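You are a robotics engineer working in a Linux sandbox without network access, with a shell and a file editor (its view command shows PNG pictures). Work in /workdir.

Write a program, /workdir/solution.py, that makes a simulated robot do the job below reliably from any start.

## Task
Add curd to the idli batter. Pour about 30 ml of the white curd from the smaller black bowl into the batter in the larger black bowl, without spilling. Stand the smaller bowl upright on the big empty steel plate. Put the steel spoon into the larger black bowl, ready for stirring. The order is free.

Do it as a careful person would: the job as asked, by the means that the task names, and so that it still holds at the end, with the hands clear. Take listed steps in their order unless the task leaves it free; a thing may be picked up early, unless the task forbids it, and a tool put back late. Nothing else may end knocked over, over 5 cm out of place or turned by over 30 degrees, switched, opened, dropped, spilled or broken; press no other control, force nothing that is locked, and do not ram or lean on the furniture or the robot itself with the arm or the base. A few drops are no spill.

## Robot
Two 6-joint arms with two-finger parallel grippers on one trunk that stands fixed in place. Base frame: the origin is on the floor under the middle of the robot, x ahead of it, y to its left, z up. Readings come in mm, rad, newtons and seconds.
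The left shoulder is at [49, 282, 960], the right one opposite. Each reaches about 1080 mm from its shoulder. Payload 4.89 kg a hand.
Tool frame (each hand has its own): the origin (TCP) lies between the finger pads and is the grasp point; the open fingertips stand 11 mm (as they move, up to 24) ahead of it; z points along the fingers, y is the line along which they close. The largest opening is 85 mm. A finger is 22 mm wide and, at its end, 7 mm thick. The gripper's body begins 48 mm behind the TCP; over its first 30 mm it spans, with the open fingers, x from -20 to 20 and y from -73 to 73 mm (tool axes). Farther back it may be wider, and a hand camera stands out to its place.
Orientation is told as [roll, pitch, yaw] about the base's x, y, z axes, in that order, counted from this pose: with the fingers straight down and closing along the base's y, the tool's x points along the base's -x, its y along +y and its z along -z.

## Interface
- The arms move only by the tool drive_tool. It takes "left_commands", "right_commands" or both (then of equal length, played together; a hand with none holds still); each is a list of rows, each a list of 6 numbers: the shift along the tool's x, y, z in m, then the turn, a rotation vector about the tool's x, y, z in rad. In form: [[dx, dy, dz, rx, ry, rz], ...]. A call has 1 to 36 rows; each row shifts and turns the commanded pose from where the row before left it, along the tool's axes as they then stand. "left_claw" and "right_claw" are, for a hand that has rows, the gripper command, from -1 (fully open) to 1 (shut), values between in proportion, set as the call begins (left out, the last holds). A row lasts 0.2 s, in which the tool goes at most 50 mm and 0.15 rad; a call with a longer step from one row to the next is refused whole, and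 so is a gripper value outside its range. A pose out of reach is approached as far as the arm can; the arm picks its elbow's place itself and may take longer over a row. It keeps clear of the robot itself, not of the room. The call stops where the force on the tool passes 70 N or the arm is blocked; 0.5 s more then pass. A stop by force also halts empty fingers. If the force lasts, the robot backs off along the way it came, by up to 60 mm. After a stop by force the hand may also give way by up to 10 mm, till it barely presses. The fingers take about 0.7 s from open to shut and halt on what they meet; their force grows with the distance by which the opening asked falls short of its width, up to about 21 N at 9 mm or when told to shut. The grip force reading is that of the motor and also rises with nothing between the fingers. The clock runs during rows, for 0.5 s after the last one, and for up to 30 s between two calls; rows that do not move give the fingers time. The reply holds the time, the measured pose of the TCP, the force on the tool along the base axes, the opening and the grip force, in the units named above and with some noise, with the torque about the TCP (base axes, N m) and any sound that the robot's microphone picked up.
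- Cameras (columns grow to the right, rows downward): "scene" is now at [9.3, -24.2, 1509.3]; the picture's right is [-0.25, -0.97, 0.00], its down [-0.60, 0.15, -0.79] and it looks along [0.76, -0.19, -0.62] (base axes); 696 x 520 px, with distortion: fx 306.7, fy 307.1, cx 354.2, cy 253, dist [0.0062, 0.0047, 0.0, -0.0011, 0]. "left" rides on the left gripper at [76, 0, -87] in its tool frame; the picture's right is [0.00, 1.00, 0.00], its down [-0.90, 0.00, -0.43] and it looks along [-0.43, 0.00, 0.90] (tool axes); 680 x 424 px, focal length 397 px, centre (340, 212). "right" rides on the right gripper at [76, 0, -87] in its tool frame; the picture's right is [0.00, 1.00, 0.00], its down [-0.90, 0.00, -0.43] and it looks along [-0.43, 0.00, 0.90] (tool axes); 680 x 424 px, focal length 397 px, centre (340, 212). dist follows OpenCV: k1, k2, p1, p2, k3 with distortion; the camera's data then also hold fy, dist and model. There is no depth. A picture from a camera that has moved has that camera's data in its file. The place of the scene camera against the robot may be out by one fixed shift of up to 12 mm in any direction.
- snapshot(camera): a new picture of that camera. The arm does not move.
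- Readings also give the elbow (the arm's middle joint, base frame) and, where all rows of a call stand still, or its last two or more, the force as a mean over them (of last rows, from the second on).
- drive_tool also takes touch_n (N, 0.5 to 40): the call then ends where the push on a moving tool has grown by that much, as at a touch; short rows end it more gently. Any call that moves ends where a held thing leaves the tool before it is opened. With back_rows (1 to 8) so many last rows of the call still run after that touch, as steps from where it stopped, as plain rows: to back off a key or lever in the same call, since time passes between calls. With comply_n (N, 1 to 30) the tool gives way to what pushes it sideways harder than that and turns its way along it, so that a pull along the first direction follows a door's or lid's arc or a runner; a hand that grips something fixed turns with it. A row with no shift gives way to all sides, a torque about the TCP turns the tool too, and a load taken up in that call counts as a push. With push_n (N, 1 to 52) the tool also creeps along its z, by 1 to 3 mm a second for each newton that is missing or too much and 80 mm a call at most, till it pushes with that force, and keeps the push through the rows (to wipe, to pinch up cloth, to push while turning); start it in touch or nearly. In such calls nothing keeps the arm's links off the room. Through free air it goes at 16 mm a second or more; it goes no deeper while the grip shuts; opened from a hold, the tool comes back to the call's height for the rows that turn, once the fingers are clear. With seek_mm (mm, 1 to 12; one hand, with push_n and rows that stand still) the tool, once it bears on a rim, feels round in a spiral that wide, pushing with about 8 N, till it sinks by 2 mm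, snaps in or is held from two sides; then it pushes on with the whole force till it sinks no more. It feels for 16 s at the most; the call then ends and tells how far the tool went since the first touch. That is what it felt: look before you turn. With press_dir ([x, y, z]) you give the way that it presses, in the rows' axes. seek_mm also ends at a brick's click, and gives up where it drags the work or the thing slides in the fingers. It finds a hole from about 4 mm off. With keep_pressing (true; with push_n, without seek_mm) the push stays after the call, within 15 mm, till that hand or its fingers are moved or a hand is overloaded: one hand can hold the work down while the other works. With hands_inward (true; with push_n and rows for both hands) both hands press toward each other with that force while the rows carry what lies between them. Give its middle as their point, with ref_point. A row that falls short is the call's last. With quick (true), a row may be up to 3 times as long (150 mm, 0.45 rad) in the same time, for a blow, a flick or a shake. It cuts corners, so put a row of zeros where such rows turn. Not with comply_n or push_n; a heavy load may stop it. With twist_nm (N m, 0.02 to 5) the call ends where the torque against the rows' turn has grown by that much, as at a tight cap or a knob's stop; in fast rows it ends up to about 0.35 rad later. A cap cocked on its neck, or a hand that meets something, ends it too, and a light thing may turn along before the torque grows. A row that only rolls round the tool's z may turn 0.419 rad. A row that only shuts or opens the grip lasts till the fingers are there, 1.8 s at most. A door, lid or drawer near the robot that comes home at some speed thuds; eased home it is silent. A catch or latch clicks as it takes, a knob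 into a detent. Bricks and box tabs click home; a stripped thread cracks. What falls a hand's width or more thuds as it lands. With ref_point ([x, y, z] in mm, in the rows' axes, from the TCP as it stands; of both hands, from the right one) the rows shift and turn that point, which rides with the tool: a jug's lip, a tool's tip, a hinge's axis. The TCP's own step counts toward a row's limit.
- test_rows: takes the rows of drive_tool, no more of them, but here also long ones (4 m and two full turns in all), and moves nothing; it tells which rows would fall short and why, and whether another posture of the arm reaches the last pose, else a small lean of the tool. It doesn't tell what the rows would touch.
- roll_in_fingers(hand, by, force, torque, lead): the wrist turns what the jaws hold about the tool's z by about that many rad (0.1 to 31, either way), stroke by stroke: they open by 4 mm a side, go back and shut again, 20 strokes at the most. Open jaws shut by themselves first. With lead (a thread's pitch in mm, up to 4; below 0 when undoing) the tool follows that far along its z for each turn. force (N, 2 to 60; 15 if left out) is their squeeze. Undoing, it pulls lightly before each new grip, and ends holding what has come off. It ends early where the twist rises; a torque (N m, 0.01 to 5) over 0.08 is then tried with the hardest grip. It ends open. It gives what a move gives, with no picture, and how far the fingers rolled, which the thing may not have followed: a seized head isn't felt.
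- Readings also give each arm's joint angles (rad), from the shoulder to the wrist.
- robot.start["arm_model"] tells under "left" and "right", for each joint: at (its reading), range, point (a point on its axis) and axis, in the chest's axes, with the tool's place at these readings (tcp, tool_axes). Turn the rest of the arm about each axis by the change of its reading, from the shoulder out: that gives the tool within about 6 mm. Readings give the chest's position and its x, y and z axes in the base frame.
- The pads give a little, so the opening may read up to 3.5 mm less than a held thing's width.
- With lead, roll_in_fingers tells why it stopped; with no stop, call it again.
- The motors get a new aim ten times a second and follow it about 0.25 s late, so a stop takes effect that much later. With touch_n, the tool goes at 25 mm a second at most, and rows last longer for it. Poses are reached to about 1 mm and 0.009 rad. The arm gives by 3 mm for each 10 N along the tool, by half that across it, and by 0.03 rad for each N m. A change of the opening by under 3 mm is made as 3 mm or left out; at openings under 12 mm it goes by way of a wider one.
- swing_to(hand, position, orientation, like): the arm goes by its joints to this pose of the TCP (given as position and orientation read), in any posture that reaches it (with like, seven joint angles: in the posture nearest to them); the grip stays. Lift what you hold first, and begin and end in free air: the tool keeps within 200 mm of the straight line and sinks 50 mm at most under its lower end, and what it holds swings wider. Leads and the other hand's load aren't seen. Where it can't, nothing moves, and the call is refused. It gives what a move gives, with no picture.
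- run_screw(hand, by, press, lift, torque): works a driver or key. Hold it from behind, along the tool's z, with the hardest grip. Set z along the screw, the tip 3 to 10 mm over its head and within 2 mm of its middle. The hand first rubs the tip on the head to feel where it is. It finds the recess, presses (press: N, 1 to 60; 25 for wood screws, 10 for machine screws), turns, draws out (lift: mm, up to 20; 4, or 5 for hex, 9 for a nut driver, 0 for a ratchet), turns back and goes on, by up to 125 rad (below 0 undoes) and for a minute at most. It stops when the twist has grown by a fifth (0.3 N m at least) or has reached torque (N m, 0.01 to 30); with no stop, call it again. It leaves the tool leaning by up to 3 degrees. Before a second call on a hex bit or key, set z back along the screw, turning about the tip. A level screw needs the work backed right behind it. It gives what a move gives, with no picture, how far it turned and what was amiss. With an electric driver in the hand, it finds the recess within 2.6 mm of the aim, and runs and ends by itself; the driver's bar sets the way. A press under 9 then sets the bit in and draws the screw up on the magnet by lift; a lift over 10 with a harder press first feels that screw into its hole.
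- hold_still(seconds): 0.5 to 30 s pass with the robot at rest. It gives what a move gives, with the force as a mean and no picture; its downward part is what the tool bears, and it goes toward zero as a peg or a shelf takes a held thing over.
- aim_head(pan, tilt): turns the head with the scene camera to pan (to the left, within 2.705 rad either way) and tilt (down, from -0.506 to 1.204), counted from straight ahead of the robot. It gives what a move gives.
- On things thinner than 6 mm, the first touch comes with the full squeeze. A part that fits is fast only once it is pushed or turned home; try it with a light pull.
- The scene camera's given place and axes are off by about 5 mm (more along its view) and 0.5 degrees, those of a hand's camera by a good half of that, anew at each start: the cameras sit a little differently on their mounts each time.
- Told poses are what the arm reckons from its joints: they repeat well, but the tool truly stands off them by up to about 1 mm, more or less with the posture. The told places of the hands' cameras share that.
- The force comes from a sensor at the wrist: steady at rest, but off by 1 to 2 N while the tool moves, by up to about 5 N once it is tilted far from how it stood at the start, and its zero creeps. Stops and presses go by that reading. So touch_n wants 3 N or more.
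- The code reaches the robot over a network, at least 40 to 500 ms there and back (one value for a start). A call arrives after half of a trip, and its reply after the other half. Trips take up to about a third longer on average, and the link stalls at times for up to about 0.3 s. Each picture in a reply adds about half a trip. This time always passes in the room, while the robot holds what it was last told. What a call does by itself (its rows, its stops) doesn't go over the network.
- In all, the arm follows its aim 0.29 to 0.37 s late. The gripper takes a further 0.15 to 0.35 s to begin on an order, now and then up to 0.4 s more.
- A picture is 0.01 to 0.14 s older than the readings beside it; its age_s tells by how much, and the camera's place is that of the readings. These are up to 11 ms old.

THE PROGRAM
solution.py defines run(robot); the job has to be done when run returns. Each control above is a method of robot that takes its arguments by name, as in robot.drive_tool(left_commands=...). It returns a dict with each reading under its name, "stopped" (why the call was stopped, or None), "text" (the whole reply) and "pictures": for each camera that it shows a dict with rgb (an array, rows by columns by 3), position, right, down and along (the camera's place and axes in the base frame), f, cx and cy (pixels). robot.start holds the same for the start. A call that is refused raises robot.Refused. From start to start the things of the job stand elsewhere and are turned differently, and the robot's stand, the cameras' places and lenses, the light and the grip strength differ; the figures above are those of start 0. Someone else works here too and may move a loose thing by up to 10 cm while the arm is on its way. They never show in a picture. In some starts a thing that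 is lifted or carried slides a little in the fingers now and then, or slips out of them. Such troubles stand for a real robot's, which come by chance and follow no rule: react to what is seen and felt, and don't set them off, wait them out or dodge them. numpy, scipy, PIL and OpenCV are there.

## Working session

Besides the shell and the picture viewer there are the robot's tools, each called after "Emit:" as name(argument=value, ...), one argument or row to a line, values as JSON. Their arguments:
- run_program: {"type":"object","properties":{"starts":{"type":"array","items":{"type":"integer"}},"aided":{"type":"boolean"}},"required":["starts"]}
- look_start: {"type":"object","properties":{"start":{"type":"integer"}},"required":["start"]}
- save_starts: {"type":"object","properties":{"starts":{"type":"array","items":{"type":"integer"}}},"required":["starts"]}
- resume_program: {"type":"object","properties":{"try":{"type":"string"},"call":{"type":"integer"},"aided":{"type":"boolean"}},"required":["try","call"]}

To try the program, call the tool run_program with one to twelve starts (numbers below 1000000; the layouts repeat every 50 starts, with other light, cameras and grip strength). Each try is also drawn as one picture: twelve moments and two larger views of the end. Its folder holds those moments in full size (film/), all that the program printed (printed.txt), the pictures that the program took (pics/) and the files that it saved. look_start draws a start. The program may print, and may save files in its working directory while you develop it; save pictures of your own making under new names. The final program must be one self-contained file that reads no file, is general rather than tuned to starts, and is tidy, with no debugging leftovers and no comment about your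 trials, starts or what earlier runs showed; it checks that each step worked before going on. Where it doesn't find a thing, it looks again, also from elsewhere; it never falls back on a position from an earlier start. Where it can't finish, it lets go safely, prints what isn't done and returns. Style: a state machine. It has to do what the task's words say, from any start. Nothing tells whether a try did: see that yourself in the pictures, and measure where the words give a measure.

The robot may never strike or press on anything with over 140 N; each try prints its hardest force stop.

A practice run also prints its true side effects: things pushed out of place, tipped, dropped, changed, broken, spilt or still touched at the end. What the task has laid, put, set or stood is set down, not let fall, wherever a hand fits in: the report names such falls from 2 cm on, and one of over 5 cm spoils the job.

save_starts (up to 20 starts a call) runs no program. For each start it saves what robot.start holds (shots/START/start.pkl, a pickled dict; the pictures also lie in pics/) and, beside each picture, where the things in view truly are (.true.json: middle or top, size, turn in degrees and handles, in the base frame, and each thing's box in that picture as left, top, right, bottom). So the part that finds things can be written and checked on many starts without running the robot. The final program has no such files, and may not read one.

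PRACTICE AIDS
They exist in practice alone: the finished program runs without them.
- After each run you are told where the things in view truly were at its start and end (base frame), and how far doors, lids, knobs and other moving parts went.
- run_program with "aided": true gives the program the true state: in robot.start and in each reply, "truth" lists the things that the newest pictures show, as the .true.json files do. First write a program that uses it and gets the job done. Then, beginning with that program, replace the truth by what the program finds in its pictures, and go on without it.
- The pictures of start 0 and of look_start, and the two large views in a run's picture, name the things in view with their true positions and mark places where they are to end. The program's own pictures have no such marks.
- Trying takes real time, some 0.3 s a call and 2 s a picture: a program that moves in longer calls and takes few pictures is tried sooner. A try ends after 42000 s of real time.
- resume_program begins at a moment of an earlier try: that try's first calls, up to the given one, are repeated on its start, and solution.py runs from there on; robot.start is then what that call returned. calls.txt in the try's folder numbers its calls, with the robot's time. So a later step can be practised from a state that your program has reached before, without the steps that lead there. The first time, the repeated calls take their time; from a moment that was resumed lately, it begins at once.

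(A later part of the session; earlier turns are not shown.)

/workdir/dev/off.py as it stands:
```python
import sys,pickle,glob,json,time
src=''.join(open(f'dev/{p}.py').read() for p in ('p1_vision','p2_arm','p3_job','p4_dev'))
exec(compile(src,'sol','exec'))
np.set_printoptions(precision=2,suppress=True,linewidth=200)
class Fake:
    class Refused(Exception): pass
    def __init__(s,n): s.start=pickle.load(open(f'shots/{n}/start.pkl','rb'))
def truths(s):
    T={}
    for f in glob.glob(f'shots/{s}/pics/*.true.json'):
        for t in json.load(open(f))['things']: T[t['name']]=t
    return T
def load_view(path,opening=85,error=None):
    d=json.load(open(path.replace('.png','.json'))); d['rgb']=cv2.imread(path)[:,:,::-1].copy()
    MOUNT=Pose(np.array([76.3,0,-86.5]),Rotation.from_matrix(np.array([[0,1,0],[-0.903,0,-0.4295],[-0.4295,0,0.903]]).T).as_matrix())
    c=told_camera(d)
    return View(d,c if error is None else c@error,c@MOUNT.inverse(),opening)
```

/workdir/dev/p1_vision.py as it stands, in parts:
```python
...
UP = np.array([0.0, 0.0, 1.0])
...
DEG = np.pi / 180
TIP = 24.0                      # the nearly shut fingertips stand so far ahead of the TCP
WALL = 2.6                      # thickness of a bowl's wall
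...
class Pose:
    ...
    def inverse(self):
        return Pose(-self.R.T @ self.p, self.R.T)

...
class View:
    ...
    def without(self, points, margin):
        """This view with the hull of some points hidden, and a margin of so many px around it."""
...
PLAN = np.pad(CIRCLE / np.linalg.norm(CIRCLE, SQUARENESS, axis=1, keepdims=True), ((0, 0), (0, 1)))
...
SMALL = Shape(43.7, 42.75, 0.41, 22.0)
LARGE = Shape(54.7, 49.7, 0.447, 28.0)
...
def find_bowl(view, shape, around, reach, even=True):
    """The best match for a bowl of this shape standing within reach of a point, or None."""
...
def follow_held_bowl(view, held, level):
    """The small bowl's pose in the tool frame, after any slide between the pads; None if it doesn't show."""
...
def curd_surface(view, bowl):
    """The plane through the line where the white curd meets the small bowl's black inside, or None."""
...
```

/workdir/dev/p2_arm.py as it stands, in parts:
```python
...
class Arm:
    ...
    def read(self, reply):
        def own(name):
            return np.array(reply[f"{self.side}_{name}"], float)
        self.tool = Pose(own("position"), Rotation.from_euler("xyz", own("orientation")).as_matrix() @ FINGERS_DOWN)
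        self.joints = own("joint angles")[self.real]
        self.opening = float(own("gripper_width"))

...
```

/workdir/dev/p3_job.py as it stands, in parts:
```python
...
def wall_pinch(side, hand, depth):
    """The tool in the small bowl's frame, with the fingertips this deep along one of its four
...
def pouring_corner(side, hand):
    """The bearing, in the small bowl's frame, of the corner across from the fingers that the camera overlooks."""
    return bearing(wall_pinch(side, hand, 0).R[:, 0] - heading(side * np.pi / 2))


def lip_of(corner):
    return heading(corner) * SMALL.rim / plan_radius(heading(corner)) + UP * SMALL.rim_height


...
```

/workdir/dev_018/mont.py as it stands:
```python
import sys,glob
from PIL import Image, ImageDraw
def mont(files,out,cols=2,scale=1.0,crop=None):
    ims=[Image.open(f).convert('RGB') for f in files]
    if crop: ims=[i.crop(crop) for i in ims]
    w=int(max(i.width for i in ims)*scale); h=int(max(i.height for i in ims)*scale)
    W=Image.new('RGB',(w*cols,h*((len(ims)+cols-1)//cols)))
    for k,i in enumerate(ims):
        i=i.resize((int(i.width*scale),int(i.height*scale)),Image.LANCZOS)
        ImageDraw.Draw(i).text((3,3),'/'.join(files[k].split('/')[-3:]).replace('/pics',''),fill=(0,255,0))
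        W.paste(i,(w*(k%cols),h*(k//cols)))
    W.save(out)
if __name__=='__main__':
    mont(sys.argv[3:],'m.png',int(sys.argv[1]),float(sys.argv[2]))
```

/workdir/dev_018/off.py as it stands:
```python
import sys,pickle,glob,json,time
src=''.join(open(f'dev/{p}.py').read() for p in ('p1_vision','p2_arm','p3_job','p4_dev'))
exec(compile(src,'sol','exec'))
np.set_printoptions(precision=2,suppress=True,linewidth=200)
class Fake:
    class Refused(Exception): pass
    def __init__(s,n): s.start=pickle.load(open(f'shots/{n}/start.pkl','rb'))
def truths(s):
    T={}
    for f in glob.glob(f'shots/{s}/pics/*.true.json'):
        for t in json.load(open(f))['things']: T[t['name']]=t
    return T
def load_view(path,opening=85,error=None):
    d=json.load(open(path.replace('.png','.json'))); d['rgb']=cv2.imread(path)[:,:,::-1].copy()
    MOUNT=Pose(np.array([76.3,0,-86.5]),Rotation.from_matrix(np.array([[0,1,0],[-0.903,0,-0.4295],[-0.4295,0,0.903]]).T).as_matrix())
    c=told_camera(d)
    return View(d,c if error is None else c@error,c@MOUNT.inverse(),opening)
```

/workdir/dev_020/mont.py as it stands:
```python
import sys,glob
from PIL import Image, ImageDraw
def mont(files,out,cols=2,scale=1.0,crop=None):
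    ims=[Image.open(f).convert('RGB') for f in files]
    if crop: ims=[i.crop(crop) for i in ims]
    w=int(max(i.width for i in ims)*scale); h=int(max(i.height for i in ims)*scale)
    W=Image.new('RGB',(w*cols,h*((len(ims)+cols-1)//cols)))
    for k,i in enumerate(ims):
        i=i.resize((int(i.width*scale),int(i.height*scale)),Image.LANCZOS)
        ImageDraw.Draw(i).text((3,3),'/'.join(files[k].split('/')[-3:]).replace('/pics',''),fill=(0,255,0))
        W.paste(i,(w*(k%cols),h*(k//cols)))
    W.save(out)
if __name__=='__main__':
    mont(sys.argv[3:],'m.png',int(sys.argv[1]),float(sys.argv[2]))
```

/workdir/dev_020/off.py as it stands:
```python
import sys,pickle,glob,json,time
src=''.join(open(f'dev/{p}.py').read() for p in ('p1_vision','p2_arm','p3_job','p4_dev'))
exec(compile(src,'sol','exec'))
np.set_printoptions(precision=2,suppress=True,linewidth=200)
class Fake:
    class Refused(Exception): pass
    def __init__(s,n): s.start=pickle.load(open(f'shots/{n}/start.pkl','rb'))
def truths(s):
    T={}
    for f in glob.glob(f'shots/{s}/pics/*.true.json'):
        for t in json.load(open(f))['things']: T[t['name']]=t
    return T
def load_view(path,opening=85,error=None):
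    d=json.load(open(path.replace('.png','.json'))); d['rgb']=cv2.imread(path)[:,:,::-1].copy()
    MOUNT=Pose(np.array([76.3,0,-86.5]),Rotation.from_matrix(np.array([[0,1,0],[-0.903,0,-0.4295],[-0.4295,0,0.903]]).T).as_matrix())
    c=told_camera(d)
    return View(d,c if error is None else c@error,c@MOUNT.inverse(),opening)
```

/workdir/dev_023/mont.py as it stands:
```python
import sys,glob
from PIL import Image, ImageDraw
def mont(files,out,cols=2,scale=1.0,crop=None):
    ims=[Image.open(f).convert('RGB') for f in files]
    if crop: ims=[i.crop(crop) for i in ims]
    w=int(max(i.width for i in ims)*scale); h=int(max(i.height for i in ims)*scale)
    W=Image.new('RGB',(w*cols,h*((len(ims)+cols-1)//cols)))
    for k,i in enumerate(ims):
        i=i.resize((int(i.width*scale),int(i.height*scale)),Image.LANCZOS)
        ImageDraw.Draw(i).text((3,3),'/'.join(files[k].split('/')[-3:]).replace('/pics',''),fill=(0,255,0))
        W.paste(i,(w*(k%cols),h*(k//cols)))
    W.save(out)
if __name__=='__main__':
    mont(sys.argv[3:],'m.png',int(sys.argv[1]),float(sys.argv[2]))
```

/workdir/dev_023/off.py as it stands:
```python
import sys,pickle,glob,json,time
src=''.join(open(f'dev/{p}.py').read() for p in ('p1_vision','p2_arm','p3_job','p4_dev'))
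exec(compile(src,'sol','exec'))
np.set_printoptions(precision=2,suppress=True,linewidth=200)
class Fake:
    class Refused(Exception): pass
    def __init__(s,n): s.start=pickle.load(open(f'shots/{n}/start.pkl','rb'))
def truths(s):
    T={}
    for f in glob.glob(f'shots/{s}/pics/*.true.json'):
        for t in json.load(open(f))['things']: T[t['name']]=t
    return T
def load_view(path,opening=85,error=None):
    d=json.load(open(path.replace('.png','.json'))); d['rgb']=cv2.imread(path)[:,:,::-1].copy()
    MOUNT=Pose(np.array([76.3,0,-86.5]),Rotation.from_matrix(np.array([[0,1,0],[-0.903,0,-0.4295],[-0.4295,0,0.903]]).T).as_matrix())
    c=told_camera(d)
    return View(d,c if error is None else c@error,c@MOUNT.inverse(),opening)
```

Emit:
resume_program(
  try="runs/034_start36",
  call=35,
  aided=true,
)

```text
start 36: the program ran to its end; ended at 79 s after 2 calls; force stops 0; side effects: none; picture: runs/035_start36/film.png
truly, at the start (base frame, mm): small black bowl middle [885.0, 283.0, 890.0], turned -86.0 degrees; large black bowl middle [735.0, 210.0, 894.0], turned -102.0 degrees; large steel plate middle [625.0, -140.0, 880.0], turned -90.0 degrees; steel spoon middle [576.0, 228.0, 872.0], turned 123.0 degrees; long spoon middle [643.0, 414.0, 880.0], turned -142.0 degrees; drink stirrer middle [648.0, 419.0, 884.0], turned 179.0 degrees; long spoon middle [643.0, 468.0, 880.0], turned 152.0 degrees; long spoon middle [648.0, 444.0, 870.0], turned -163.0 degrees; long spoon middle [642.0, 498.0, 880.0], turned 164.0 degrees; long spoon middle [691.0, 419.0, 875.0], turned -21.0 degrees; long spoon middle [652.0, 483.0, 861.0], turned -161.0 degrees; drink stirrer middle [702.0, 468.0, 898.0], turned 11.0 degrees; long spoon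 middle [692.0, 448.0, 874.0], turned -29.0 degrees; long spoon middle [697.0, 506.0, 880.0], turned 28.0 degrees; cutlery caddy middle [670.0, 478.0, 834.0], turned -90.0 degrees; small spoon middle [647.0, 530.0, 823.0], turned -179.0 degrees
truly, at the end (base frame, mm): small black bowl middle [868.0, 283.0, 890.0], turned -85.0 degrees; large black bowl middle [735.0, 210.0, 894.0], turned -102.0 degrees; large steel plate middle [625.0, -140.0, 880.0], turned -90.0 degrees; steel spoon middle [576.0, 228.0, 872.0], turned 123.0 degrees; long spoon middle [691.0, 419.0, 875.0], turned -21.0 degrees; pink tumbler middle [935.0, 402.0, 819.0], turned -90.0 degrees; long spoon middle [692.0, 448.0, 874.0], turned -29.0 degrees; clay bowl middle [912.0, 79.0, 897.0], turned -90.0 degrees; drink stirrer middle [702.0, 468.0, 898.0], turned 11.0 degrees; long spoon middle [643.0, 414.0, 880.0], turned -142.0 degrees; drink stirrer middle [648.0, 419.0, 884.0], turned 179.0 degrees; ladle middle [850.0, 514.0, 802.0], turned -90.0 degrees; red bowl middle [725.0, 67.0, 888.0], turned -90.0 degrees; long spoon middle [648.0, 444.0, 870.0], turned -163.0 degrees; long spoon middle [697.0, 506.0, 880.0], turned 28.0 degrees; long spoon middle [643.0, 468.0, 880.0], turned 152.0 degrees
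t: 77.1
left_position: [834.7, 281.2, 957.8]
left_orientation: [-0.389, 0.003, 1.641]
left_contact_force: [0.3, 0.5, -1.8]
left_wrist_torque: [-0.06, -0.12, -0.06]
left_gripper_width: 1.7
left_grasp_force: 25.0
left_joint angles: [0.016, 0.595, 0.0, 1.419, 2.402, 1.599, 1.651]
left_elbow: [298.0, 409.1, 1312.1]
right_position: [339.2, -479.9, 1249.5]
right_orientation: [0.0, 0.0, 0.0]
right_contact_force: [-0.2, -0.2, 0.0]
right_wrist_torque: [0.02, -0.04, 0.0]
right_gripper_width: 85.3
right_grasp_force: 0.1
right_joint angles: [-0.7, -0.506, 0.0, 1.656, 1.15, 1.571, -0.7]
right_elbow: [-93.0, -281.9, 1332.0]
left joints allow a turn about the tool's z of: [4.712, -1.396]
chest position: [0.0, 0.1, 960.0]
chest axes: [[1.0, 0.0, 0.0], [0.0, 1.0, 0.0], [0.0, 0.0, 1.0]]
head pan, tilt: [-0.042, 0.871]
stopped in row 12 (left hand): the force on the tool changed by as much as was asked; th
[('small black bowl', [873.0, 283.0, 898.0], 27)]
t: 78.6
left_position: [834.3, 281.1, 957.3]
left_orientation: [-0.381, 0.003, 1.641]
left_contact_force: [0.1, 0.8, -1.2]
left_mean force: [0.0, 0.74, -1.35]
left_wrist_torque: [-0.11, -0.03, -0.06]
left_gripper_width: 0.0
left_grasp_force: 24.3
left_joint angles: [0.016, 0.597, 0.0, 1.412, 2.389, 1.599, 1.651]
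left_elbow: [299.0, 409.0, 1312.1]
right_position: [339.1, -479.9, 1249.5]
right_orientation: [0.0, 0.0, 0.0]
right_contact_force: [-0.1, 0.0, 0.3]
right_mean force: [-0.12, -0.12, 0.19]
right_wrist_torque: [-0.01, -0.02, 0.0]
right_gripper_width: 85.3
right_grasp_force: 0.0
right_joint angles: [-0.7, -0.506, 0.0, 1.656, 1.15, 1.571, -0.7]
right_elbow: [-93.0, -281.9, 1332.0]
chest position: [0.0, 0.1, 960.0]
chest axes: [[1.0, 0.0, 0.0], [0.0, 1.0, 0.0], [0.0, 0.0, 1.0]]
head pan, tilt: [-0.042, 0.871]
[('small black bowl', [868.0, 283.0, 890.0], 0)]
taken
[('small black bowl', [868.0, 283.0, 890.0], 0)]
```

Emit:
resume_program(
  try="runs/034_start38",
  call=92,
  aided=true,
)

```text
start 38: the program ran to its end; ended at 222 s after 2 calls; force stops 0; side effects: curd bowl is still touched; picture: runs/036_start38/film.png
truly, at the start (base frame, mm): small black bowl middle [935.0, 233.0, 890.0], turned -86.0 degrees; large black bowl middle [840.0, 122.0, 894.0], turned -93.0 degrees; large steel plate middle [675.0, -190.0, 880.0], turned -90.0 degrees; steel spoon middle [698.0, 222.0, 872.0], turned 172.0 degrees; long spoon middle [693.0, 364.0, 880.0], turned -142.0 degrees; drink stirrer middle [698.0, 369.0, 884.0], turned 179.0 degrees; long spoon middle [693.0, 418.0, 880.0], turned 152.0 degrees; long spoon middle [698.0, 394.0, 870.0], turned -163.0 degrees; long spoon middle [692.0, 448.0, 880.0], turned 164.0 degrees; long spoon middle [702.0, 433.0, 861.0], turned -161.0 degrees; drink stirrer middle [752.0, 418.0, 898.0], turned 11.0 degrees
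truly, at the end (base frame, mm): small black bowl middle [677.0, -191.0, 894.0], turned -175.0 degrees; large black bowl middle [840.0, 122.0, 894.0], turned -93.0 degrees; large steel plate middle [675.0, -190.0, 880.0], turned -90.0 degrees; steel spoon middle [698.0, 222.0, 872.0], turned 172.0 degrees; yellow dish middle [812.0, -89.0, 881.0], turned -90.0 degrees; red bowl middle [775.0, 17.0, 888.0], turned -90.0 degrees; oil bowl middle [967.0, -131.0, 900.0], turned 82.0 degrees; dal pouch middle [676.0, -435.0, 860.0], turned -94.0 degrees; mustard bowl middle [973.0, -254.0, 900.0], turned 38.0 degrees; dal pouch middle [795.0, -537.0, 860.0], turned -87.0 degrees
t: 219.7
left_position: [672.2, -140.2, 934.1]
left_orientation: [-0.38, -0.01, 0.084]
left_contact_force: [-0.2, -0.1, 1.0]
left_wrist_torque: [0.06, -0.04, 0.03]
left_gripper_width: 3.2
left_grasp_force: 29.3
left_joint angles: [0.487, 0.744, 0.0, 1.182, 2.147, 1.26, 0.604]
left_elbow: [311.1, 279.0, 1272.9]
right_position: [340.2, -480.1, 1249.3]
right_orientation: [0.0, 0.0, -0.002]
right_contact_force: [-0.7, 0.3, 0.1]
right_wrist_torque: [-0.04, -0.1, 0.01]
right_gripper_width: 85.2
right_grasp_force: 0.0
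right_joint angles: [-0.698, -0.504, 0.0, 1.656, 1.154, 1.571, -0.696]
right_elbow: [-93.0, -283.1, 1332.1]
left joints allow a turn about the tool's z of: [3.665, -2.443]
chest position: [-0.1, 0.0, 960.1]
chest axes: [[1.0, 0.0, 0.0], [0.0, 1.0, 0.0], [0.0, 0.0, 1.0]]
head pan, tilt: [-0.15, 0.688]
stopped in row 13 (left hand): the force on the tool changed by as much as was as
[('small black bowl', [677.0, -191.0, 894.0], 1)]
t: 221.4
left_position: [672.2, -140.2, 934.1]
left_orientation: [-0.379, -0.01, 0.084]
left_contact_force: [0.0, -0.2, 0.8]
left_mean force: [-0.02, -0.17, 0.79]
left_wrist_torque: [0.08, 0.0, 0.0]
left_gripper_width: 3.2
left_grasp_force: 29.1
left_joint angles: [0.487, 0.744, 0.0, 1.182, 2.145, 1.26, 0.604]
left_elbow: [311.1, 279.0, 1272.9]
right_position: [340.2, -480.2, 1249.3]
right_orientation: [0.0, 0.0, -0.002]
right_contact_force: [-0.8, 0.2, -0.2]
right_mean force: [-0.69, 0.33, 0.19]
right_wrist_torque: [-0.03, -0.12, 0.0]
right_gripper_width: 85.2
right_grasp_force: 0.0
right_joint angles: [-0.698, -0.504, 0.0, 1.656, 1.154, 1.571, -0.696]
right_elbow: [-93.0, -283.1, 1332.1]
chest position: [-0.1, 0.0, 960.1]
chest axes: [[1.0, 0.0, 0.0], [0.0, 1.0, 0.0], [0.0, 0.0, 1.0]]
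head pan, tilt: [-0.15, 0.688]
[('small black bowl', [677.0, -191.0, 894.0], 1)]
taken
[('small black bowl', [677.0, -191.0, 894.0], 1)]
```

```bash
cd /workdir && cp /tmp/final_034.py solution.py && P=runs/034_start38/pics; Q=runs/034_start36/pics; python3 dev/mont.py 2 1.0 $P/099_left.png $P/105_left.png $P/112_left.png $P/114_left.png $Q/034_left.png $Q/042_left.png; cat dev/t_slide2.py; cat dev/t_track.py
```

```text
exec(open('dev/off.py').read())
run,side,hand,depth=sys.argv[1],int(sys.argv[2]),int(sys.argv[3]),float(sys.argv[4])
held=wall_pinch(side,hand,depth).inverse(); out=[]
def moved(s,droop,pivot,sx=0):
    spin=turn(np.array([droop,pivot,0])*DEG); tips=UP*(TIP-3)
    return Pose(tips-spin@tips,spin)@held.shifted(np.array([sx,0,s]))
for n in sys.argv[5:]:
    v=load_view(f'runs/{run}/pics/{int(n):03d}_left.png',2.5)
    best=max((edge_count(v,Bowl(SMALL,v.tool@moved(s,d,p),None)),s,d,p) for s in range(-2,17,2) for d in range(-3,31,3) for d in [d*-hand] for p in range(-15,16,3))
    _,s,d,p=best; sx=0
    for it in range(4):
        c,s,d,p,sx=max((edge_count(v,Bowl(SMALL,v.tool@moved(s+a,d+b,p+e,sx+g),None)),s+a,d+b,p+e,sx+g) for a in (-.7,0,.7) for b in (-1,0,1) for e in (-1,0,1) for g in (-.7,0,.7))
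    print(n,'count %.0f slide %.1f droop %.0f pivot %.0f x %.1f'%(c,s,d,p,sx))
    im=(v.rgb[:,:,::-1]**0.7*255).astype(np.uint8).copy()
    q,_,ok=bowl_edges(v,Bowl(SMALL,v.tool@moved(s,d,p,sx),None))
    for q in q[:120]: cv2.circle(im,tuple(int(round(a)) for a in q),1,(0,255,0),-1)
    im=im[100:400,300:620] if hand<0 else im[100:400,60:380]
    im=cv2.resize(im,None,fx=1.2,fy=1.2); cv2.putText(im,n,(5,20),0,.7,(255,255,0),2); out.append(im)
while len(out)%4: out.append(out[0]*0)
cv2.imwrite('m.png',np.vstack([np.hstack(out[k:k+4]) for k in range(0,len(out),4)]))
exec(open('dev/off.py').read())
exec(open("dev/track.py").read())
import builtins
log=lambda *w: None
P=builtins.print
def load(run):
    recs=pickle.load(open(f'runs/{run}/held.pkl','rb')); files=sorted(glob.glob(f'runs/{run}/pics/*_left.json')); k=0
    for r in recs:
        cam=Pose(*r['camera'])
        while True:
            d=json.load(open(files[k])); k+=1; c=told_camera(d)
            if np.linalg.norm(c.p-cam.p)<7 and np.linalg.norm(turn_vector(c.R@cam.R.T))<0.03: 
                if k<len(files):
                    c2=told_camera(json.load(open(files[k])))
                    if np.linalg.norm(c2.p-cam.p)<15 and r is recs[0] and False: continue
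                break
        d['rgb']=cv2.imread(files[k-1].replace('.json','.png'))[:,:,::-1].copy()
        yield r,files[k-1][-13:-10],(lambda d=d,cam=cam,r=r: View(d,cam,Pose(*r['tool']),r['opening']))
out=[]
for run in sys.argv[1:]:
    held=None; last=None
    for r,name,mk in load(run):
        v=mk(); before=Pose(*r['before'])
        if last is None or np.linalg.norm(before.p-last)>1e-6: held=before; P('--',run)
        last=r['after'][0]
        t0=time.time()
        held,info=track(v,held,r['level'],r['pinch'],r['level'] is None)
        t=r['truth']; true=v.tool.inverse()(np.array(t[0])) if t else np.zeros(3)
        P(name,info,'old off',np.round(true-Pose(*r['after'])(UP*22),1),'new off',np.round(true-held(UP*22),1),'tilt',t and t[1],'%.1f'%(np.arccos((v.tool@held).R[2,2])/DEG),'depth %.1f'%(TIP+WALL/2-held(lip_of(r['pinch'][0]*np.pi/2))[2]),'%.2fs'%(time.time()-t0))
        im=(v.rgb[:,:,::-1]**0.7*255).astype(np.uint8).copy()
        q,_,ok=bowl_edges(v,Bowl(SMALL,v.tool@held,r['level']))
        for a in q[ok&v.sees(q)]: cv2.circle(im,tuple(int(round(b)) for b in a),1,(0,255,0),-1)
        im=im[100:400,300:620] if r['pinch'][1]<0 else im[100:400,60:380]
        im=im.copy(); cv2.putText(im,run[4:]+':'+name,(5,20),0,.6,(255,255,0),2); out.append(im)
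out=out[:24]
while len(out)%6: out.append(out[0]*0)
cv2.imwrite('m.png',np.vstack([np.hstack(out[k:k+6]) for k in range(0,len(out),6)]))
```

View /workdir/m.png

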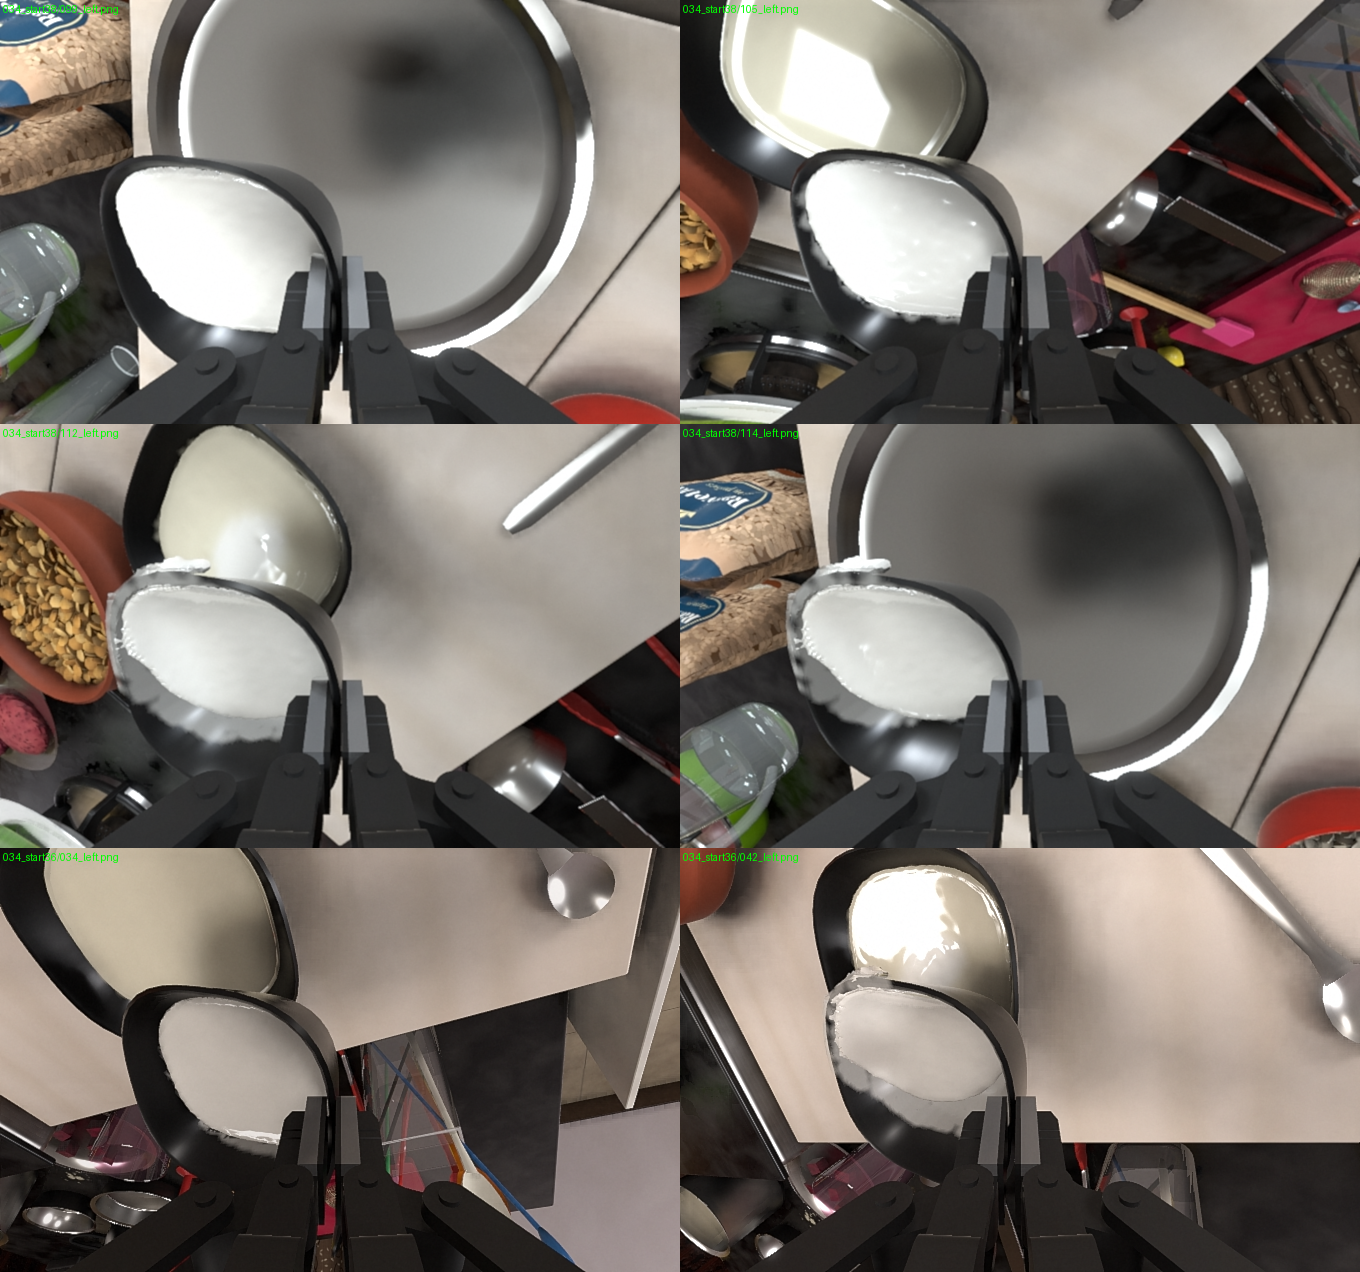

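```bash
cd /workdir && cat > /tmp/t_d.py <<'E'
exec(open('dev/off.py').read())
import builtins
P=builtins.print
log=lambda *w: P('   ',*w)
def go(run,hand,depth,names,stirred_from):
    side=0
    held=wall_pinch(side,hand,depth).inverse()
    for n in names:
        v=load_view(f'runs/{run}/pics/{n:03d}_left.png',2.5)
        if n>=stirred_from:
            rim = PLAN * SMALL.rim + UP * SMALL.rim_height
            wet = np.linalg.norm(rim - lip_of(pouring_corner(side,hand)), axis=1) < 24
            h=follow_held_bowl(v.without((v.tool@held)(rim[wet]),14),held,None)
        else: h=follow_held_bowl(v,held,None)
        if h is not None: held=h
        b=v.tool@held
        P(run,n,'depth %.1f'%(TIP+WALL/2-held(lip_of(0))[2]),'tool',v.tool.p,'foot',b.p,'tilt %.1f'%(np.arccos(b.R[2,2])/DEG), 'tool over foot %.1f'%(v.tool.p[2]-b.p[2]))
go('034_start38',1,18,[97,99,102,105,112,114],0)
go('034_start36',1,21,[26,28,31,34,42],34)
E
python3 /tmp/t_d.py; python3 dev/t_slide2.py 034_start36 0 1 21 28 34 42
```

```text
    follow [1 1 0 1 1 1 1 1 1 1 1 1 1 1 1 1 1 1]
034_start38 97 depth 18.0 tool [ 664.4  -142.58  926.47] foot [ 676.44 -187.24  876.77] tilt 0.4 tool over foot 49.7
    follow [0 0 0 0 0 0 0 0 0 0 0 0 0 0 0 0 0 0]
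034_start38 99 depth 18.0 tool [ 664.06 -142.45  994.12] foot [ 676.08 -187.1   944.41] tilt 0.4 tool over foot 49.7
    follow [22  0  0  0  0  0 23  2  2  0  1  2 24  1  0  1  0  1]
034_start38 102 depth 21.9 tool [823.89 205.14 994.83] foot [849.75 169.59 947.93] tilt 1.3 tool over foot 46.9
    follow [31 31 31 13  1  0 30 30 30 30  1  2 31 30 12 12  0  0]
034_start38 105 depth 20.0 tool [ 819.61  193.78 1001.22] foot [850.66 186.37 943.39] tilt 31.5 tool over foot 57.8
    follow [22 22 22  0  0  0 22 22  0  0  0  1 22 22  0  0  1  0]
034_start38 112 depth 20.6 tool [822.86 208.56 980.89] foot [849.24 173.04 932.81] tilt 1.2 tool over foot 48.1
    follow [21 21 21  0  0  0 20 20 20  4  4  3 20 20  3  3  0  0]
034_start38 114 depth 19.8 tool [ 671.76 -139.38  995.23] foot [ 676.65 -183.42  946.22] tilt 1.3 tool over foot 49.0
    follow [40 41 41 10  2  2 40 40 19  3  1  1 39 39 19 19 19  1]
034_start36 26 depth 19.2 tool [838.26 280.27 926.45] foot [883.55 283.88 877.37] tilt 1.0 tool over foot 49.1
    follow [22 22 22  2  2  0 21 21  2  1  1  0 20 21  2  1  0  0]
034_start36 28 depth 18.3 tool [838.45 280.36 994.25] foot [883.85 284.23 944.11] tilt 1.5 tool over foot 50.1
    follow [48 48 48 48 48 28 46 46 46 20 21  0 43 43 40 19 20  1]
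034_start36 31 depth 13.0 tool [666.72 264.46 999.86] foot [712.01 252.27 944.19] tilt 2.1 tool over foot 55.7
    follow [23 23 10 13  2  2 23 23 22 23 20  2 22 22 17 17  0  0]
034_start36 34 depth 11.5 tool [ 672.93  250.58 1009.09] foot [702.11 266.89 942.75] tilt 31.7 tool over foot 66.3
    follow [16 16 15 14 13 22 18 19 19  0  4  6 18 18 18  0  3  4]
034_start36 42 depth -7.2 tool [664.95 265.33 987.61] foot [717.19 250.7  913.03] tilt 2.5 tool over foot 74.6
28 count 23 slide 0.7 droop -3 pivot 0 x -0.7
34 count 37 slide 6.6 droop -3 pivot 0 x 0.0
42 count 30 slide 9.3 droop -9 pivot -3 x 0.0
```

```bash
cd /workdir && grep -H -E "SLID|slid|left the tool|left the fingers|proper ground" runs/*/printed.txt | cut -c1-190; ls -d runs/* | wc -l; ls runs
```

```text
runs/010_start10/printed.txt:gauge: the small bowl has slid to the fingertips
runs/013_start2/printed.txt:<run_path>.Trouble: the left hand did not get where it should (stopped in row 8 (left hand): the held thing left the tool; the commanded pose is now the measured 
runs/017_start5/printed.txt:pour: the left hand did not get where it should (stopped in row 4 (left hand): the held thing left the tool; the commanded pose is now the measured one)
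runs/018_start10/printed.txt:aim: the left hand did not get where it should (stopped in row 5 (left hand): the held thing left the tool; the commanded pose is now the measured one)
runs/018_start5/printed.txt:aim: the small bowl has slid toward the fingertips
runs/018_start8/printed.txt:aim: the left hand did not get where it should (stopped in row 7 (left hand): the held thing left the tool; the commanded pose is now the measured one)
runs/018_start8/printed.txt:aim: the small bowl has slid toward the fingertips
runs/018_start8/printed.txt:lay_spoon: the left hand did not get where it should (stopped in row 6 (left hand): the held thing left the tool; the commanded pose is now the measured one)
runs/019_start12/printed.txt:SLID 16.26 13.26 [ 1.22 -0.2  -0.47]
runs/019_start12/printed.txt:SLID 12.93 9.93 [ 1.24 -0.17 -1.43]
runs/019_start12/printed.txt:SLID 22.42 22.42 [ 0.82 -0.61 -3.06]
runs/019_start14/printed.txt:SLID 17.79 12.79 [ 4.49 -0.13 -4.69]
runs/019_start14/printed.txt:SLID 12.79 12.79 [ 4.44 -0.4  -5.57]
runs/019_start14/printed.txt:SLID 12.79 12.79 [ 4.44 -0.29 -4.82]
runs/019_start7/printed.txt:lay_spoon: the left hand did not get where it should (stopped in row 5 (left hand): the held thing left the tool; the commanded pose is now the measured one)
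runs/020_start15/printed.txt:SLID 14.91 16.51 [-0.41  0.51  4.28]
runs/020_start15/printed.txt:SLID 16.51 16.54 [-1.15  0.37  4.35]
runs/020_start15/printed.txt:SLID 16.54 16.34 [-1.35  0.03  4.28]
runs/020_start17/printed.txt:SLID 18.73 18.22 [-0.63  0.35  6.02]
runs/020_start17/printed.txt:SLID 18.22 18.0 [-1.29  0.51  6.08]
runs/020_start17/printed.txt:SLID 18.0 18.05 [-1.17  0.67  5.74]
runs/020_start17/printed.txt:SLID 18.05 15.39 [-1.17 -0.4   2.85]
runs/020_start17/printed.txt:SLID 15.39 16.13 [-1.2  -0.21  4.14]
runs/020_start17/printed.txt:SLID 16.13 10.01 [-0.23  0.16  2.44]
runs/020_start17/printed.txt:lay_spoon: the left hand did not get where it should (stopped in row 4 (left hand): the held thing left the tool; the commanded pose is now the measured one)
runs/020_start18/printed.txt:SLID 17.87 17.32 [ 0.36  0.1  -3.3 ]
runs/020_start18/printed.txt:SLID 17.32 17.15 [ 0.19  0.7  -3.27]
runs/020_start18/printed.txt:SLID 17.76 17.54 [ 0.56  0.51 -3.01]
runs/020_start19/printed.txt:SLID 15.62 15.97 [ 1.89 -0.27 -5.04]
runs/020_start19/printed.txt:SLID 15.97 15.78 [ 1.79 -0.32 -5.62]
runs/020_start19/printed.txt:SLID 15.78 15.22 [ 2.1   0.14 -5.41]
runs/020_start19/printed.txt:SLID 15.22 14.62 [ 1.39 -0.54 -6.13]
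runs/020_start19/printed.txt:SLID 14.62 15.31 [ 1.87 -0.76 -5.57]
runs/020_start19/printed.txt:SLID 15.31 15.16 [ 2.65 -1.28 -5.77]
runs/020_start19/printed.txt:SLID 22.44 24.43 [ 0.43 -0.94 -3.83]
runs/020_start19/printed.txt:SLID 24.43 24.25 [ 1.52 -1.54 -3.8 ]
runs/020_start19/printed.txt:SLID 24.25 24.0 [ 0.9  -1.07 -4.14]
runs/020_start19/printed.txt:SLID 24.0 23.58 [ 1.59 -0.64 -4.4 ]
runs/020_start19/printed.txt:SLID 23.58 24.21 [ 1.56 -1.45 -3.46]
runs/020_start19/printed.txt:SLID 24.21 23.52 [ 1.33 -1.05 -4.24]
runs/020_start19/printed.txt:SLID 20.16 21.43 [ 1.91 -0.15 -4.51]
runs/020_start19/printed.txt:SLID 21.43 20.56 [ 2.28 -0.43 -5.2 ]
runs/020_start19/printed.txt:SLID 20.56 20.83 [ 2.18 -0.68 -4.69]
runs/020_start19/printed.txt:SLID 20.83 20.07 [ 1.2  -0.92 -5.26]
runs/020_start19/printed.txt:SLID 20.07 20.7 [ 1.72 -0.95 -4.96]
runs/020_start19/printed.txt:SLID 20.7 20.07 [ 2.26 -1.01 -5.61]
runs/020_start5/printed.txt:SLID 15.89 12.08 [ 0.64 -0.94  0.52]
runs/020_start5/printed.txt:lay_spoon: the left hand did not get where it should (stopped in row 4 (left hand): the held thing left the tool; the commanded pose is now the measured one)
runs/020_start5/printed.txt:lay_spoon: the left hand did not get where it should (stopped in row 18 (left hand): the held thing left the tool; the commanded pose is now the measured one)
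runs/020_start60/printed.txt:SLID 17.37 12.26 [ 0.74 -0.45 -0.33]
runs/020_start60/printed.txt:SLID 12.26 7.59 [ 0.53  0.12 -0.6 ]
runs/020_start60/printed.txt:aim: the small bowl has slid toward the fingertips
runs/020_start60/printed.txt:SLID 16.88 11.71 [ 0.62 -0.87 -0.94]
runs/022_start4/printed.txt:put_back: the left hand did not get where it should (stopped in row 10 (left hand): the held thing left the tool; the commanded pose is now the measured one)
runs/023_start15/printed.txt:SLID 14.94 15.37 [-1.6   0.28  4.82]
runs/023_start15/printed.txt:SLID 15.37 15.05 [-1.89  0.59  4.76]
runs/023_start15/printed.txt:SLID 15.05 14.68 [-1.56  0.4   4.34]
runs/023_start19/printed.txt:SLID 15.86 15.73 [ 0.14  0.05 -3.36]
runs/023_start5/printed.txt:SLID 16.17 13.15 [ 0.33  0.14 -0.31]
runs/023_start5/printed.txt:SLID 13.08 5.79 [ 0.79 -0.08 -0.63]
runs/023_start5/printed.txt:lay_spoon: the left hand did not get where it should (stopped in row 7 (left hand): the held thing left the tool; the commanded pose is now the measured one)
runs/024_start22/printed.txt:lay_spoon: the left hand did not get where it should (stopped in row 7 (left hand): the held thing left the tool; the commanded pose is now the measured one)
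runs/025_start26/printed.txt:pour: the small bowl has slid toward the fingertips
runs/025_start26/printed.txt:lay_spoon: the left hand did not get where it should (stopped in row 4 (left hand): the held thing left the tool; the commanded pose is now the measured one)
runs/025_start28/printed.txt:lay_spoon: the left hand did not get where it should (stopped in row 4 (left hand): the held thing left the tool; the commanded pose is now the measured one)
runs/025_start31/printed.txt:lift_bowl: the left hand did not get where it should (stopped in row 5 (left hand): the held thing left the tool; the commanded pose is now the measured one)
runs/028_start26/printed.txt:SLID 14.94 8.72 None
runs/029_start26/printed.txt:SLID 30.09 23.29 None
runs/033_start26/printed.txt:SLID 23.14 15.98 None
runs/033_start26/printed.txt:SLID 15.86 12.95 None
runs/033_start26/printed.txt:SLID 12.95 10.49 None
runs/033_start26/printed.txt:lift_bowl: the left hand did not get where it should (stopped in row 5 (left hand): the held thing left the tool; the commanded pose is now the measured one)
runs/033_start26/printed.txt:SLID 23.67 7.08 None
runs/033_start26/printed.txt:aim: the small bowl has slid toward the fingertips
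runs/033_start26/printed.txt:SLID 24.59 19.4 None
runs/034_start35/printed.txt:grip_spoon: the left hand did not get where it should (stopped in row 4 (left hand): the held thing left the tool; the commanded pose is now the measured one)
runs/034_start36/printed.txt:pour: the small bowl has slid toward the fingertips
runs/034_start36/printed.txt:put_back: the held thing found no proper ground
runs/034_start36/printed.txt:put_back: the held thing has left the fingers
runs/034_start38/printed.txt:lift_bowl: the left hand did not get where it should (stopped in row 5 (left hand): the held thing left the tool; the commanded pose is now the measured one)
runs/034_start38/printed.txt:stand_bowl: the held thing found no proper ground
89
002_start0
003_start3
004_start10
005_start10
006_start10
007_start10
008_start10
010_start10
011_start10
012_start10
013_start1
013_start2
013_start3
013_start4
013_start5
013_start6
014_start1
014_start3
015_start1
015_start2
015_start6
016_start1
016_start2
016_start4
016_start7
017_start1
017_start2
017_start4
017_start5
018_start10
018_start4
018_start5
018_start7
018_start8
018_start9
019_start11
019_start12
019_start13
019_start14
019_start7
019_start8
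020_start15
020_start16
020_start17
020_start18
020_start19
020_start2
020_start5
020_start60
021_start15
021_start18
021_start19
022_start15
022_start16
022_start19
022_start4
023_start15
023_start16
023_start18
023_start19
023_start5
024_start20
024_start21
024_start22
024_start23
024_start24
024_start25
025_start26
025_start27
025_start28
025_start29
025_start30
025_start31
025_start32
027_start26
028_start26
029_start26
030_start26
031_start26
032_start26
033_start26
034_start33
034_start34
034_start35
034_start36
034_start37
034_start38
035_start36
036_start38
```

```bash
cd /workdir && P=runs/034_start38/pics; ls runs/036_start38/pics runs/035_start36/pics | tr '\n' ' '; python3 dev/mont.py 3 0.8 $P/017_left.png $P/027_left.png $P/038_left.png $P/040_left.png $P/055_left.png $P/059_left.png $P/066_left.png $(ls runs/036_start38/pics/*_left.png | tail -1) $(ls runs/035_start36/pics/*_left.png | tail -1); cat dev/t_runny.py
```

```text
runs/035_start36/pics: 048_left.json 048_left.png  runs/036_start38/pics: 120_left.json 120_left.png exec(open('dev/off.py').read())
import builtins
log=lambda *w: builtins.print('   ',*(np.round(x,2) if not isinstance(x,(str,type(None))) else x for x in w),end='')
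c=np.pi/4; lip=lip_of(c)
if len(sys.argv)<2:
  for s in range(10,56,5):
    g=np.tan(s*DEG)*heading(c)[:2]; print(s, round(Surface(44-g@lip[:2],g).millilitres,1))
out=[]
for run,side,hand,depth,level,pics in [('018_start4',2,1,14.5,29.94,(24,26,30)),('018_start7',2,1,15,29.6,(24,26,30)),('018_start9',2,1,19,25.3,(24,27,31)),('018_start10',2,1,17,27.2,(41,44,48)),('015_start1',2,1,19,25.5,(24,26,30)),('015_start2',2,1,11,26,(27,27,31)),('015_start6',2,1,19,25.5,(24,26,30)),('017_start4',2,-1,14.5,29.94,(27,27,31))]:
    held=wall_pinch(side,hand,depth).inverse()
    try: vs=[load_view(f'runs/{run}/pics/{n:03d}_left.png',2.5) for n in pics]
    except Exception as e: print(run,e); continue
    v=vs[1]
    def slid(x):
        spin, tips = turn(x[3:6]), UP * (TIP - 6)
        return Bowl(SMALL, v.tool @ Pose(tips - spin @ tips + x[:3], spin) @ held, level+x[6])
    b=fit_bowl(v,slid,(3,3,4,.02,.02,.02,1),(16,10,6,3,2,2)); held=v.tool.inverse()@b.pose
    builtins.print(run,b.rim_found,b.level_found,round(b.level,1),end='')
    for v in vs[1:]:
        b=Bowl(SMALL,v.tool@held); s=curd_surface(v,b)
        builtins.print(' =>',s and (round(s.slant/DEG,1),round(s.millilitres,1)),end='')
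    builtins.print()
    im=(v.rgb[:,:,::-1]**0.7*255).astype(np.uint8).copy()
    for q in bowl_edges(v,b)[0][:120]: cv2.circle(im,tuple(int(round(a)) for a in q),1,(0,255,0),-1)
    if s:
        h=np.full(120,25.)
        for _ in range(8): P=PLAN*SMALL.inside(h)[:,None]; h=s.height(P)
        for q in v.project(b.pose(P+UP*h[:,None])): cv2.circle(im,tuple(int(round(a)) for a in q),1,(0,0,255),-1)
    im=im[100:400,300:620] if hand<0 else im[100:400,60:380]
    im=cv2.resize(im,None,fx=1.2,fy=1.2); cv2.putText(im,run,(5,20),0,.7,(255,255,0),2); out.append(im)
while len(out)%4: out.append(out[0]*0)
cv2.imwrite('m.png',np.vstack([np.hstack(out[k:k+4]) for k in range(0,len(out),4)]))
```

View /workdir/m.png

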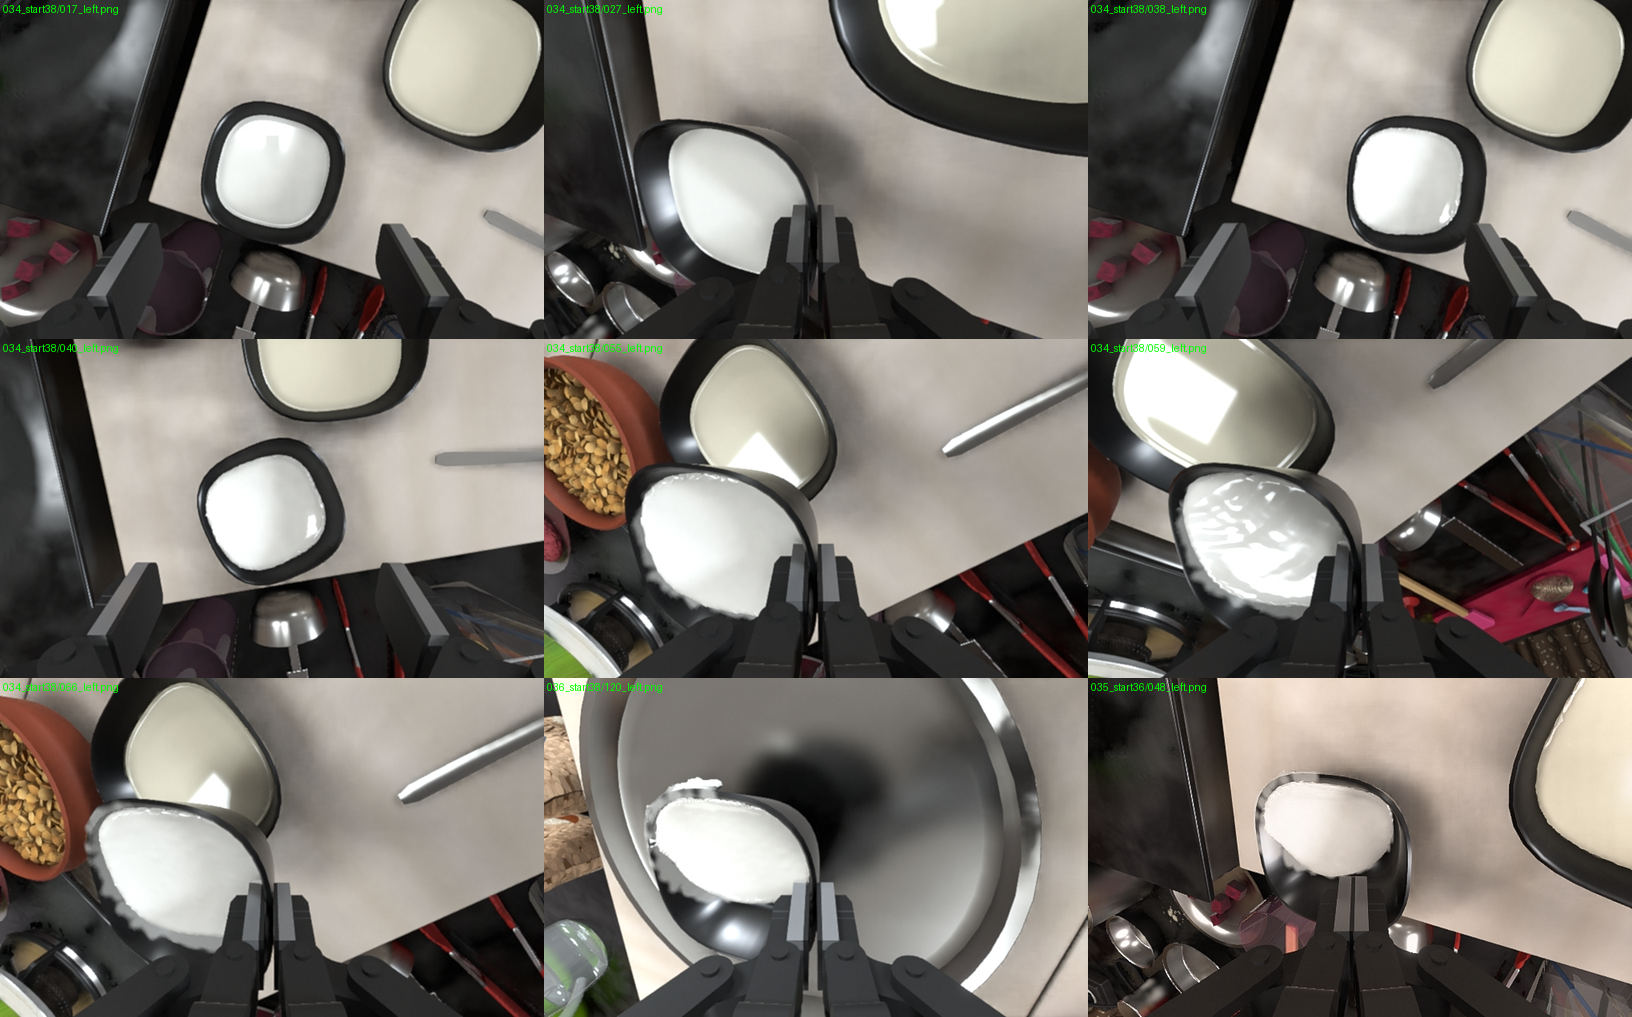

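```bash
cd /workdir && cat > /tmp/t_s.py <<'E'
exec(open('dev/off.py').read())
import builtins,re,os
P=builtins.print; log=lambda *w: None
for run in sys.argv[1:]:
    out=[]
    for f in sorted(glob.glob(run+'/pics/*_left.png'))[1:]:
        v=load_view(f,85); a=v.camera.R[:,2]
        if a[2]>-0.7: continue
        d=(898-v.camera.p[2])/a[2]; at=v.camera.p+a*d; at[2]=868
        if abs(d-215)>7: continue
        b=find_bowl(v,LARGE,at,25)
        if b and b.rim_found>70: continue
        b=find_bowl(v,SMALL,at,45,even=False)
        if b:
            s=curd_surface(v,b)
            if s: out.append('%s%s %.0fml %.1f°'%(f[-12:-9],'P' if at[1]<-60 else 'B',s.millilitres,s.slant/DEG))
    P(run[5:],' | '.join(out),flush=True)
E
(python3 /tmp/t_s.py runs/034_start38 runs/024_start* runs/023_start* > /tmp/a.txt &  python3 /tmp/t_s.py runs/025_start* runs/020_start* > /tmp/b.txt; wait); cat /tmp/a.txt /tmp/b.txt
```

```text
034_start38 017B 98ml 0.5° | 038B 97ml 8.8° | 040B 98ml 9.8° | 080P 93ml 13.5° | 088P 93ml 13.6° | 125P 65ml 26.7° | 151P 65ml 26.7°
024_start20 017B 87ml 0.4° | 059P 48ml 33.5°
024_start21 019B 93ml 0.7° | 059P 62ml 6.4°
024_start22 017B 79ml 0.4° | 059P 41ml 37.2°
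024_start23 016B 95ml 0.3° | 058P 64ml 28.6°
024_start24 017B 93ml 0.3° | 057P 56ml 31.4°
024_start25 017B 80ml 0.4° | 059P 44ml 33.7°
023_start15 027B 96ml 0.4° | 071P 59ml 31.6°
023_start16 017B 84ml 0.5° | 060P 44ml 33.8°
023_start18 016B 84ml 0.5° | 058P 53ml 6.1°
023_start19 018B 95ml 0.6° | 061P 55ml 33.2°
023_start5 016B 97ml 0.5° | 057P 58ml 31.5°
025_start26 016B 95ml 0.4° | 052B 75ml 26.2° | 078P 70ml 24.9° | 123P 48ml 31.8°
025_start27 016B 73ml 0.3° | 057P 36ml 42.1°
025_start28 016B 80ml 0.4° | 058P 43ml 40.5° | 073P 43ml 40.6° | 097P 43ml 40.6°
025_start29 016B 77ml 0.5° | 058P 38ml 41.9°
025_start30 017B 94ml 0.6° | 059P 57ml 30.8°
025_start31 016B 83ml 0.6° | 035B 78ml 1.6° | 076P 46ml 40.2° | 094P 46ml 40.2° | 110P 46ml 40.2°
025_start32 016B 92ml 0.4° | 056P 60ml 6.0°
020_start15 075P 60ml 30.5°
020_start16 014B 84ml 0.5° | 057P 47ml 39.5°
020_start17 014B 81ml 0.6° | 057P 43ml 29.3°
020_start18 056P 52ml 6.2°
020_start19 015B 96ml 0.5° | 058P 90ml 13.8° | 064P 89ml 13.9° | 104P 91ml 9.4° | 109P 91ml 9.3° | 146P 85ml 13.7°
020_start2 014B 77ml 0.4° | 057P 47ml 6.8°
020_start5 014B 96ml 0.5° | 057P 55ml 31.7°
020_start60 014B 88ml 0.4° | 042B 88ml 0.4° | 083P 50ml 33.2°
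```

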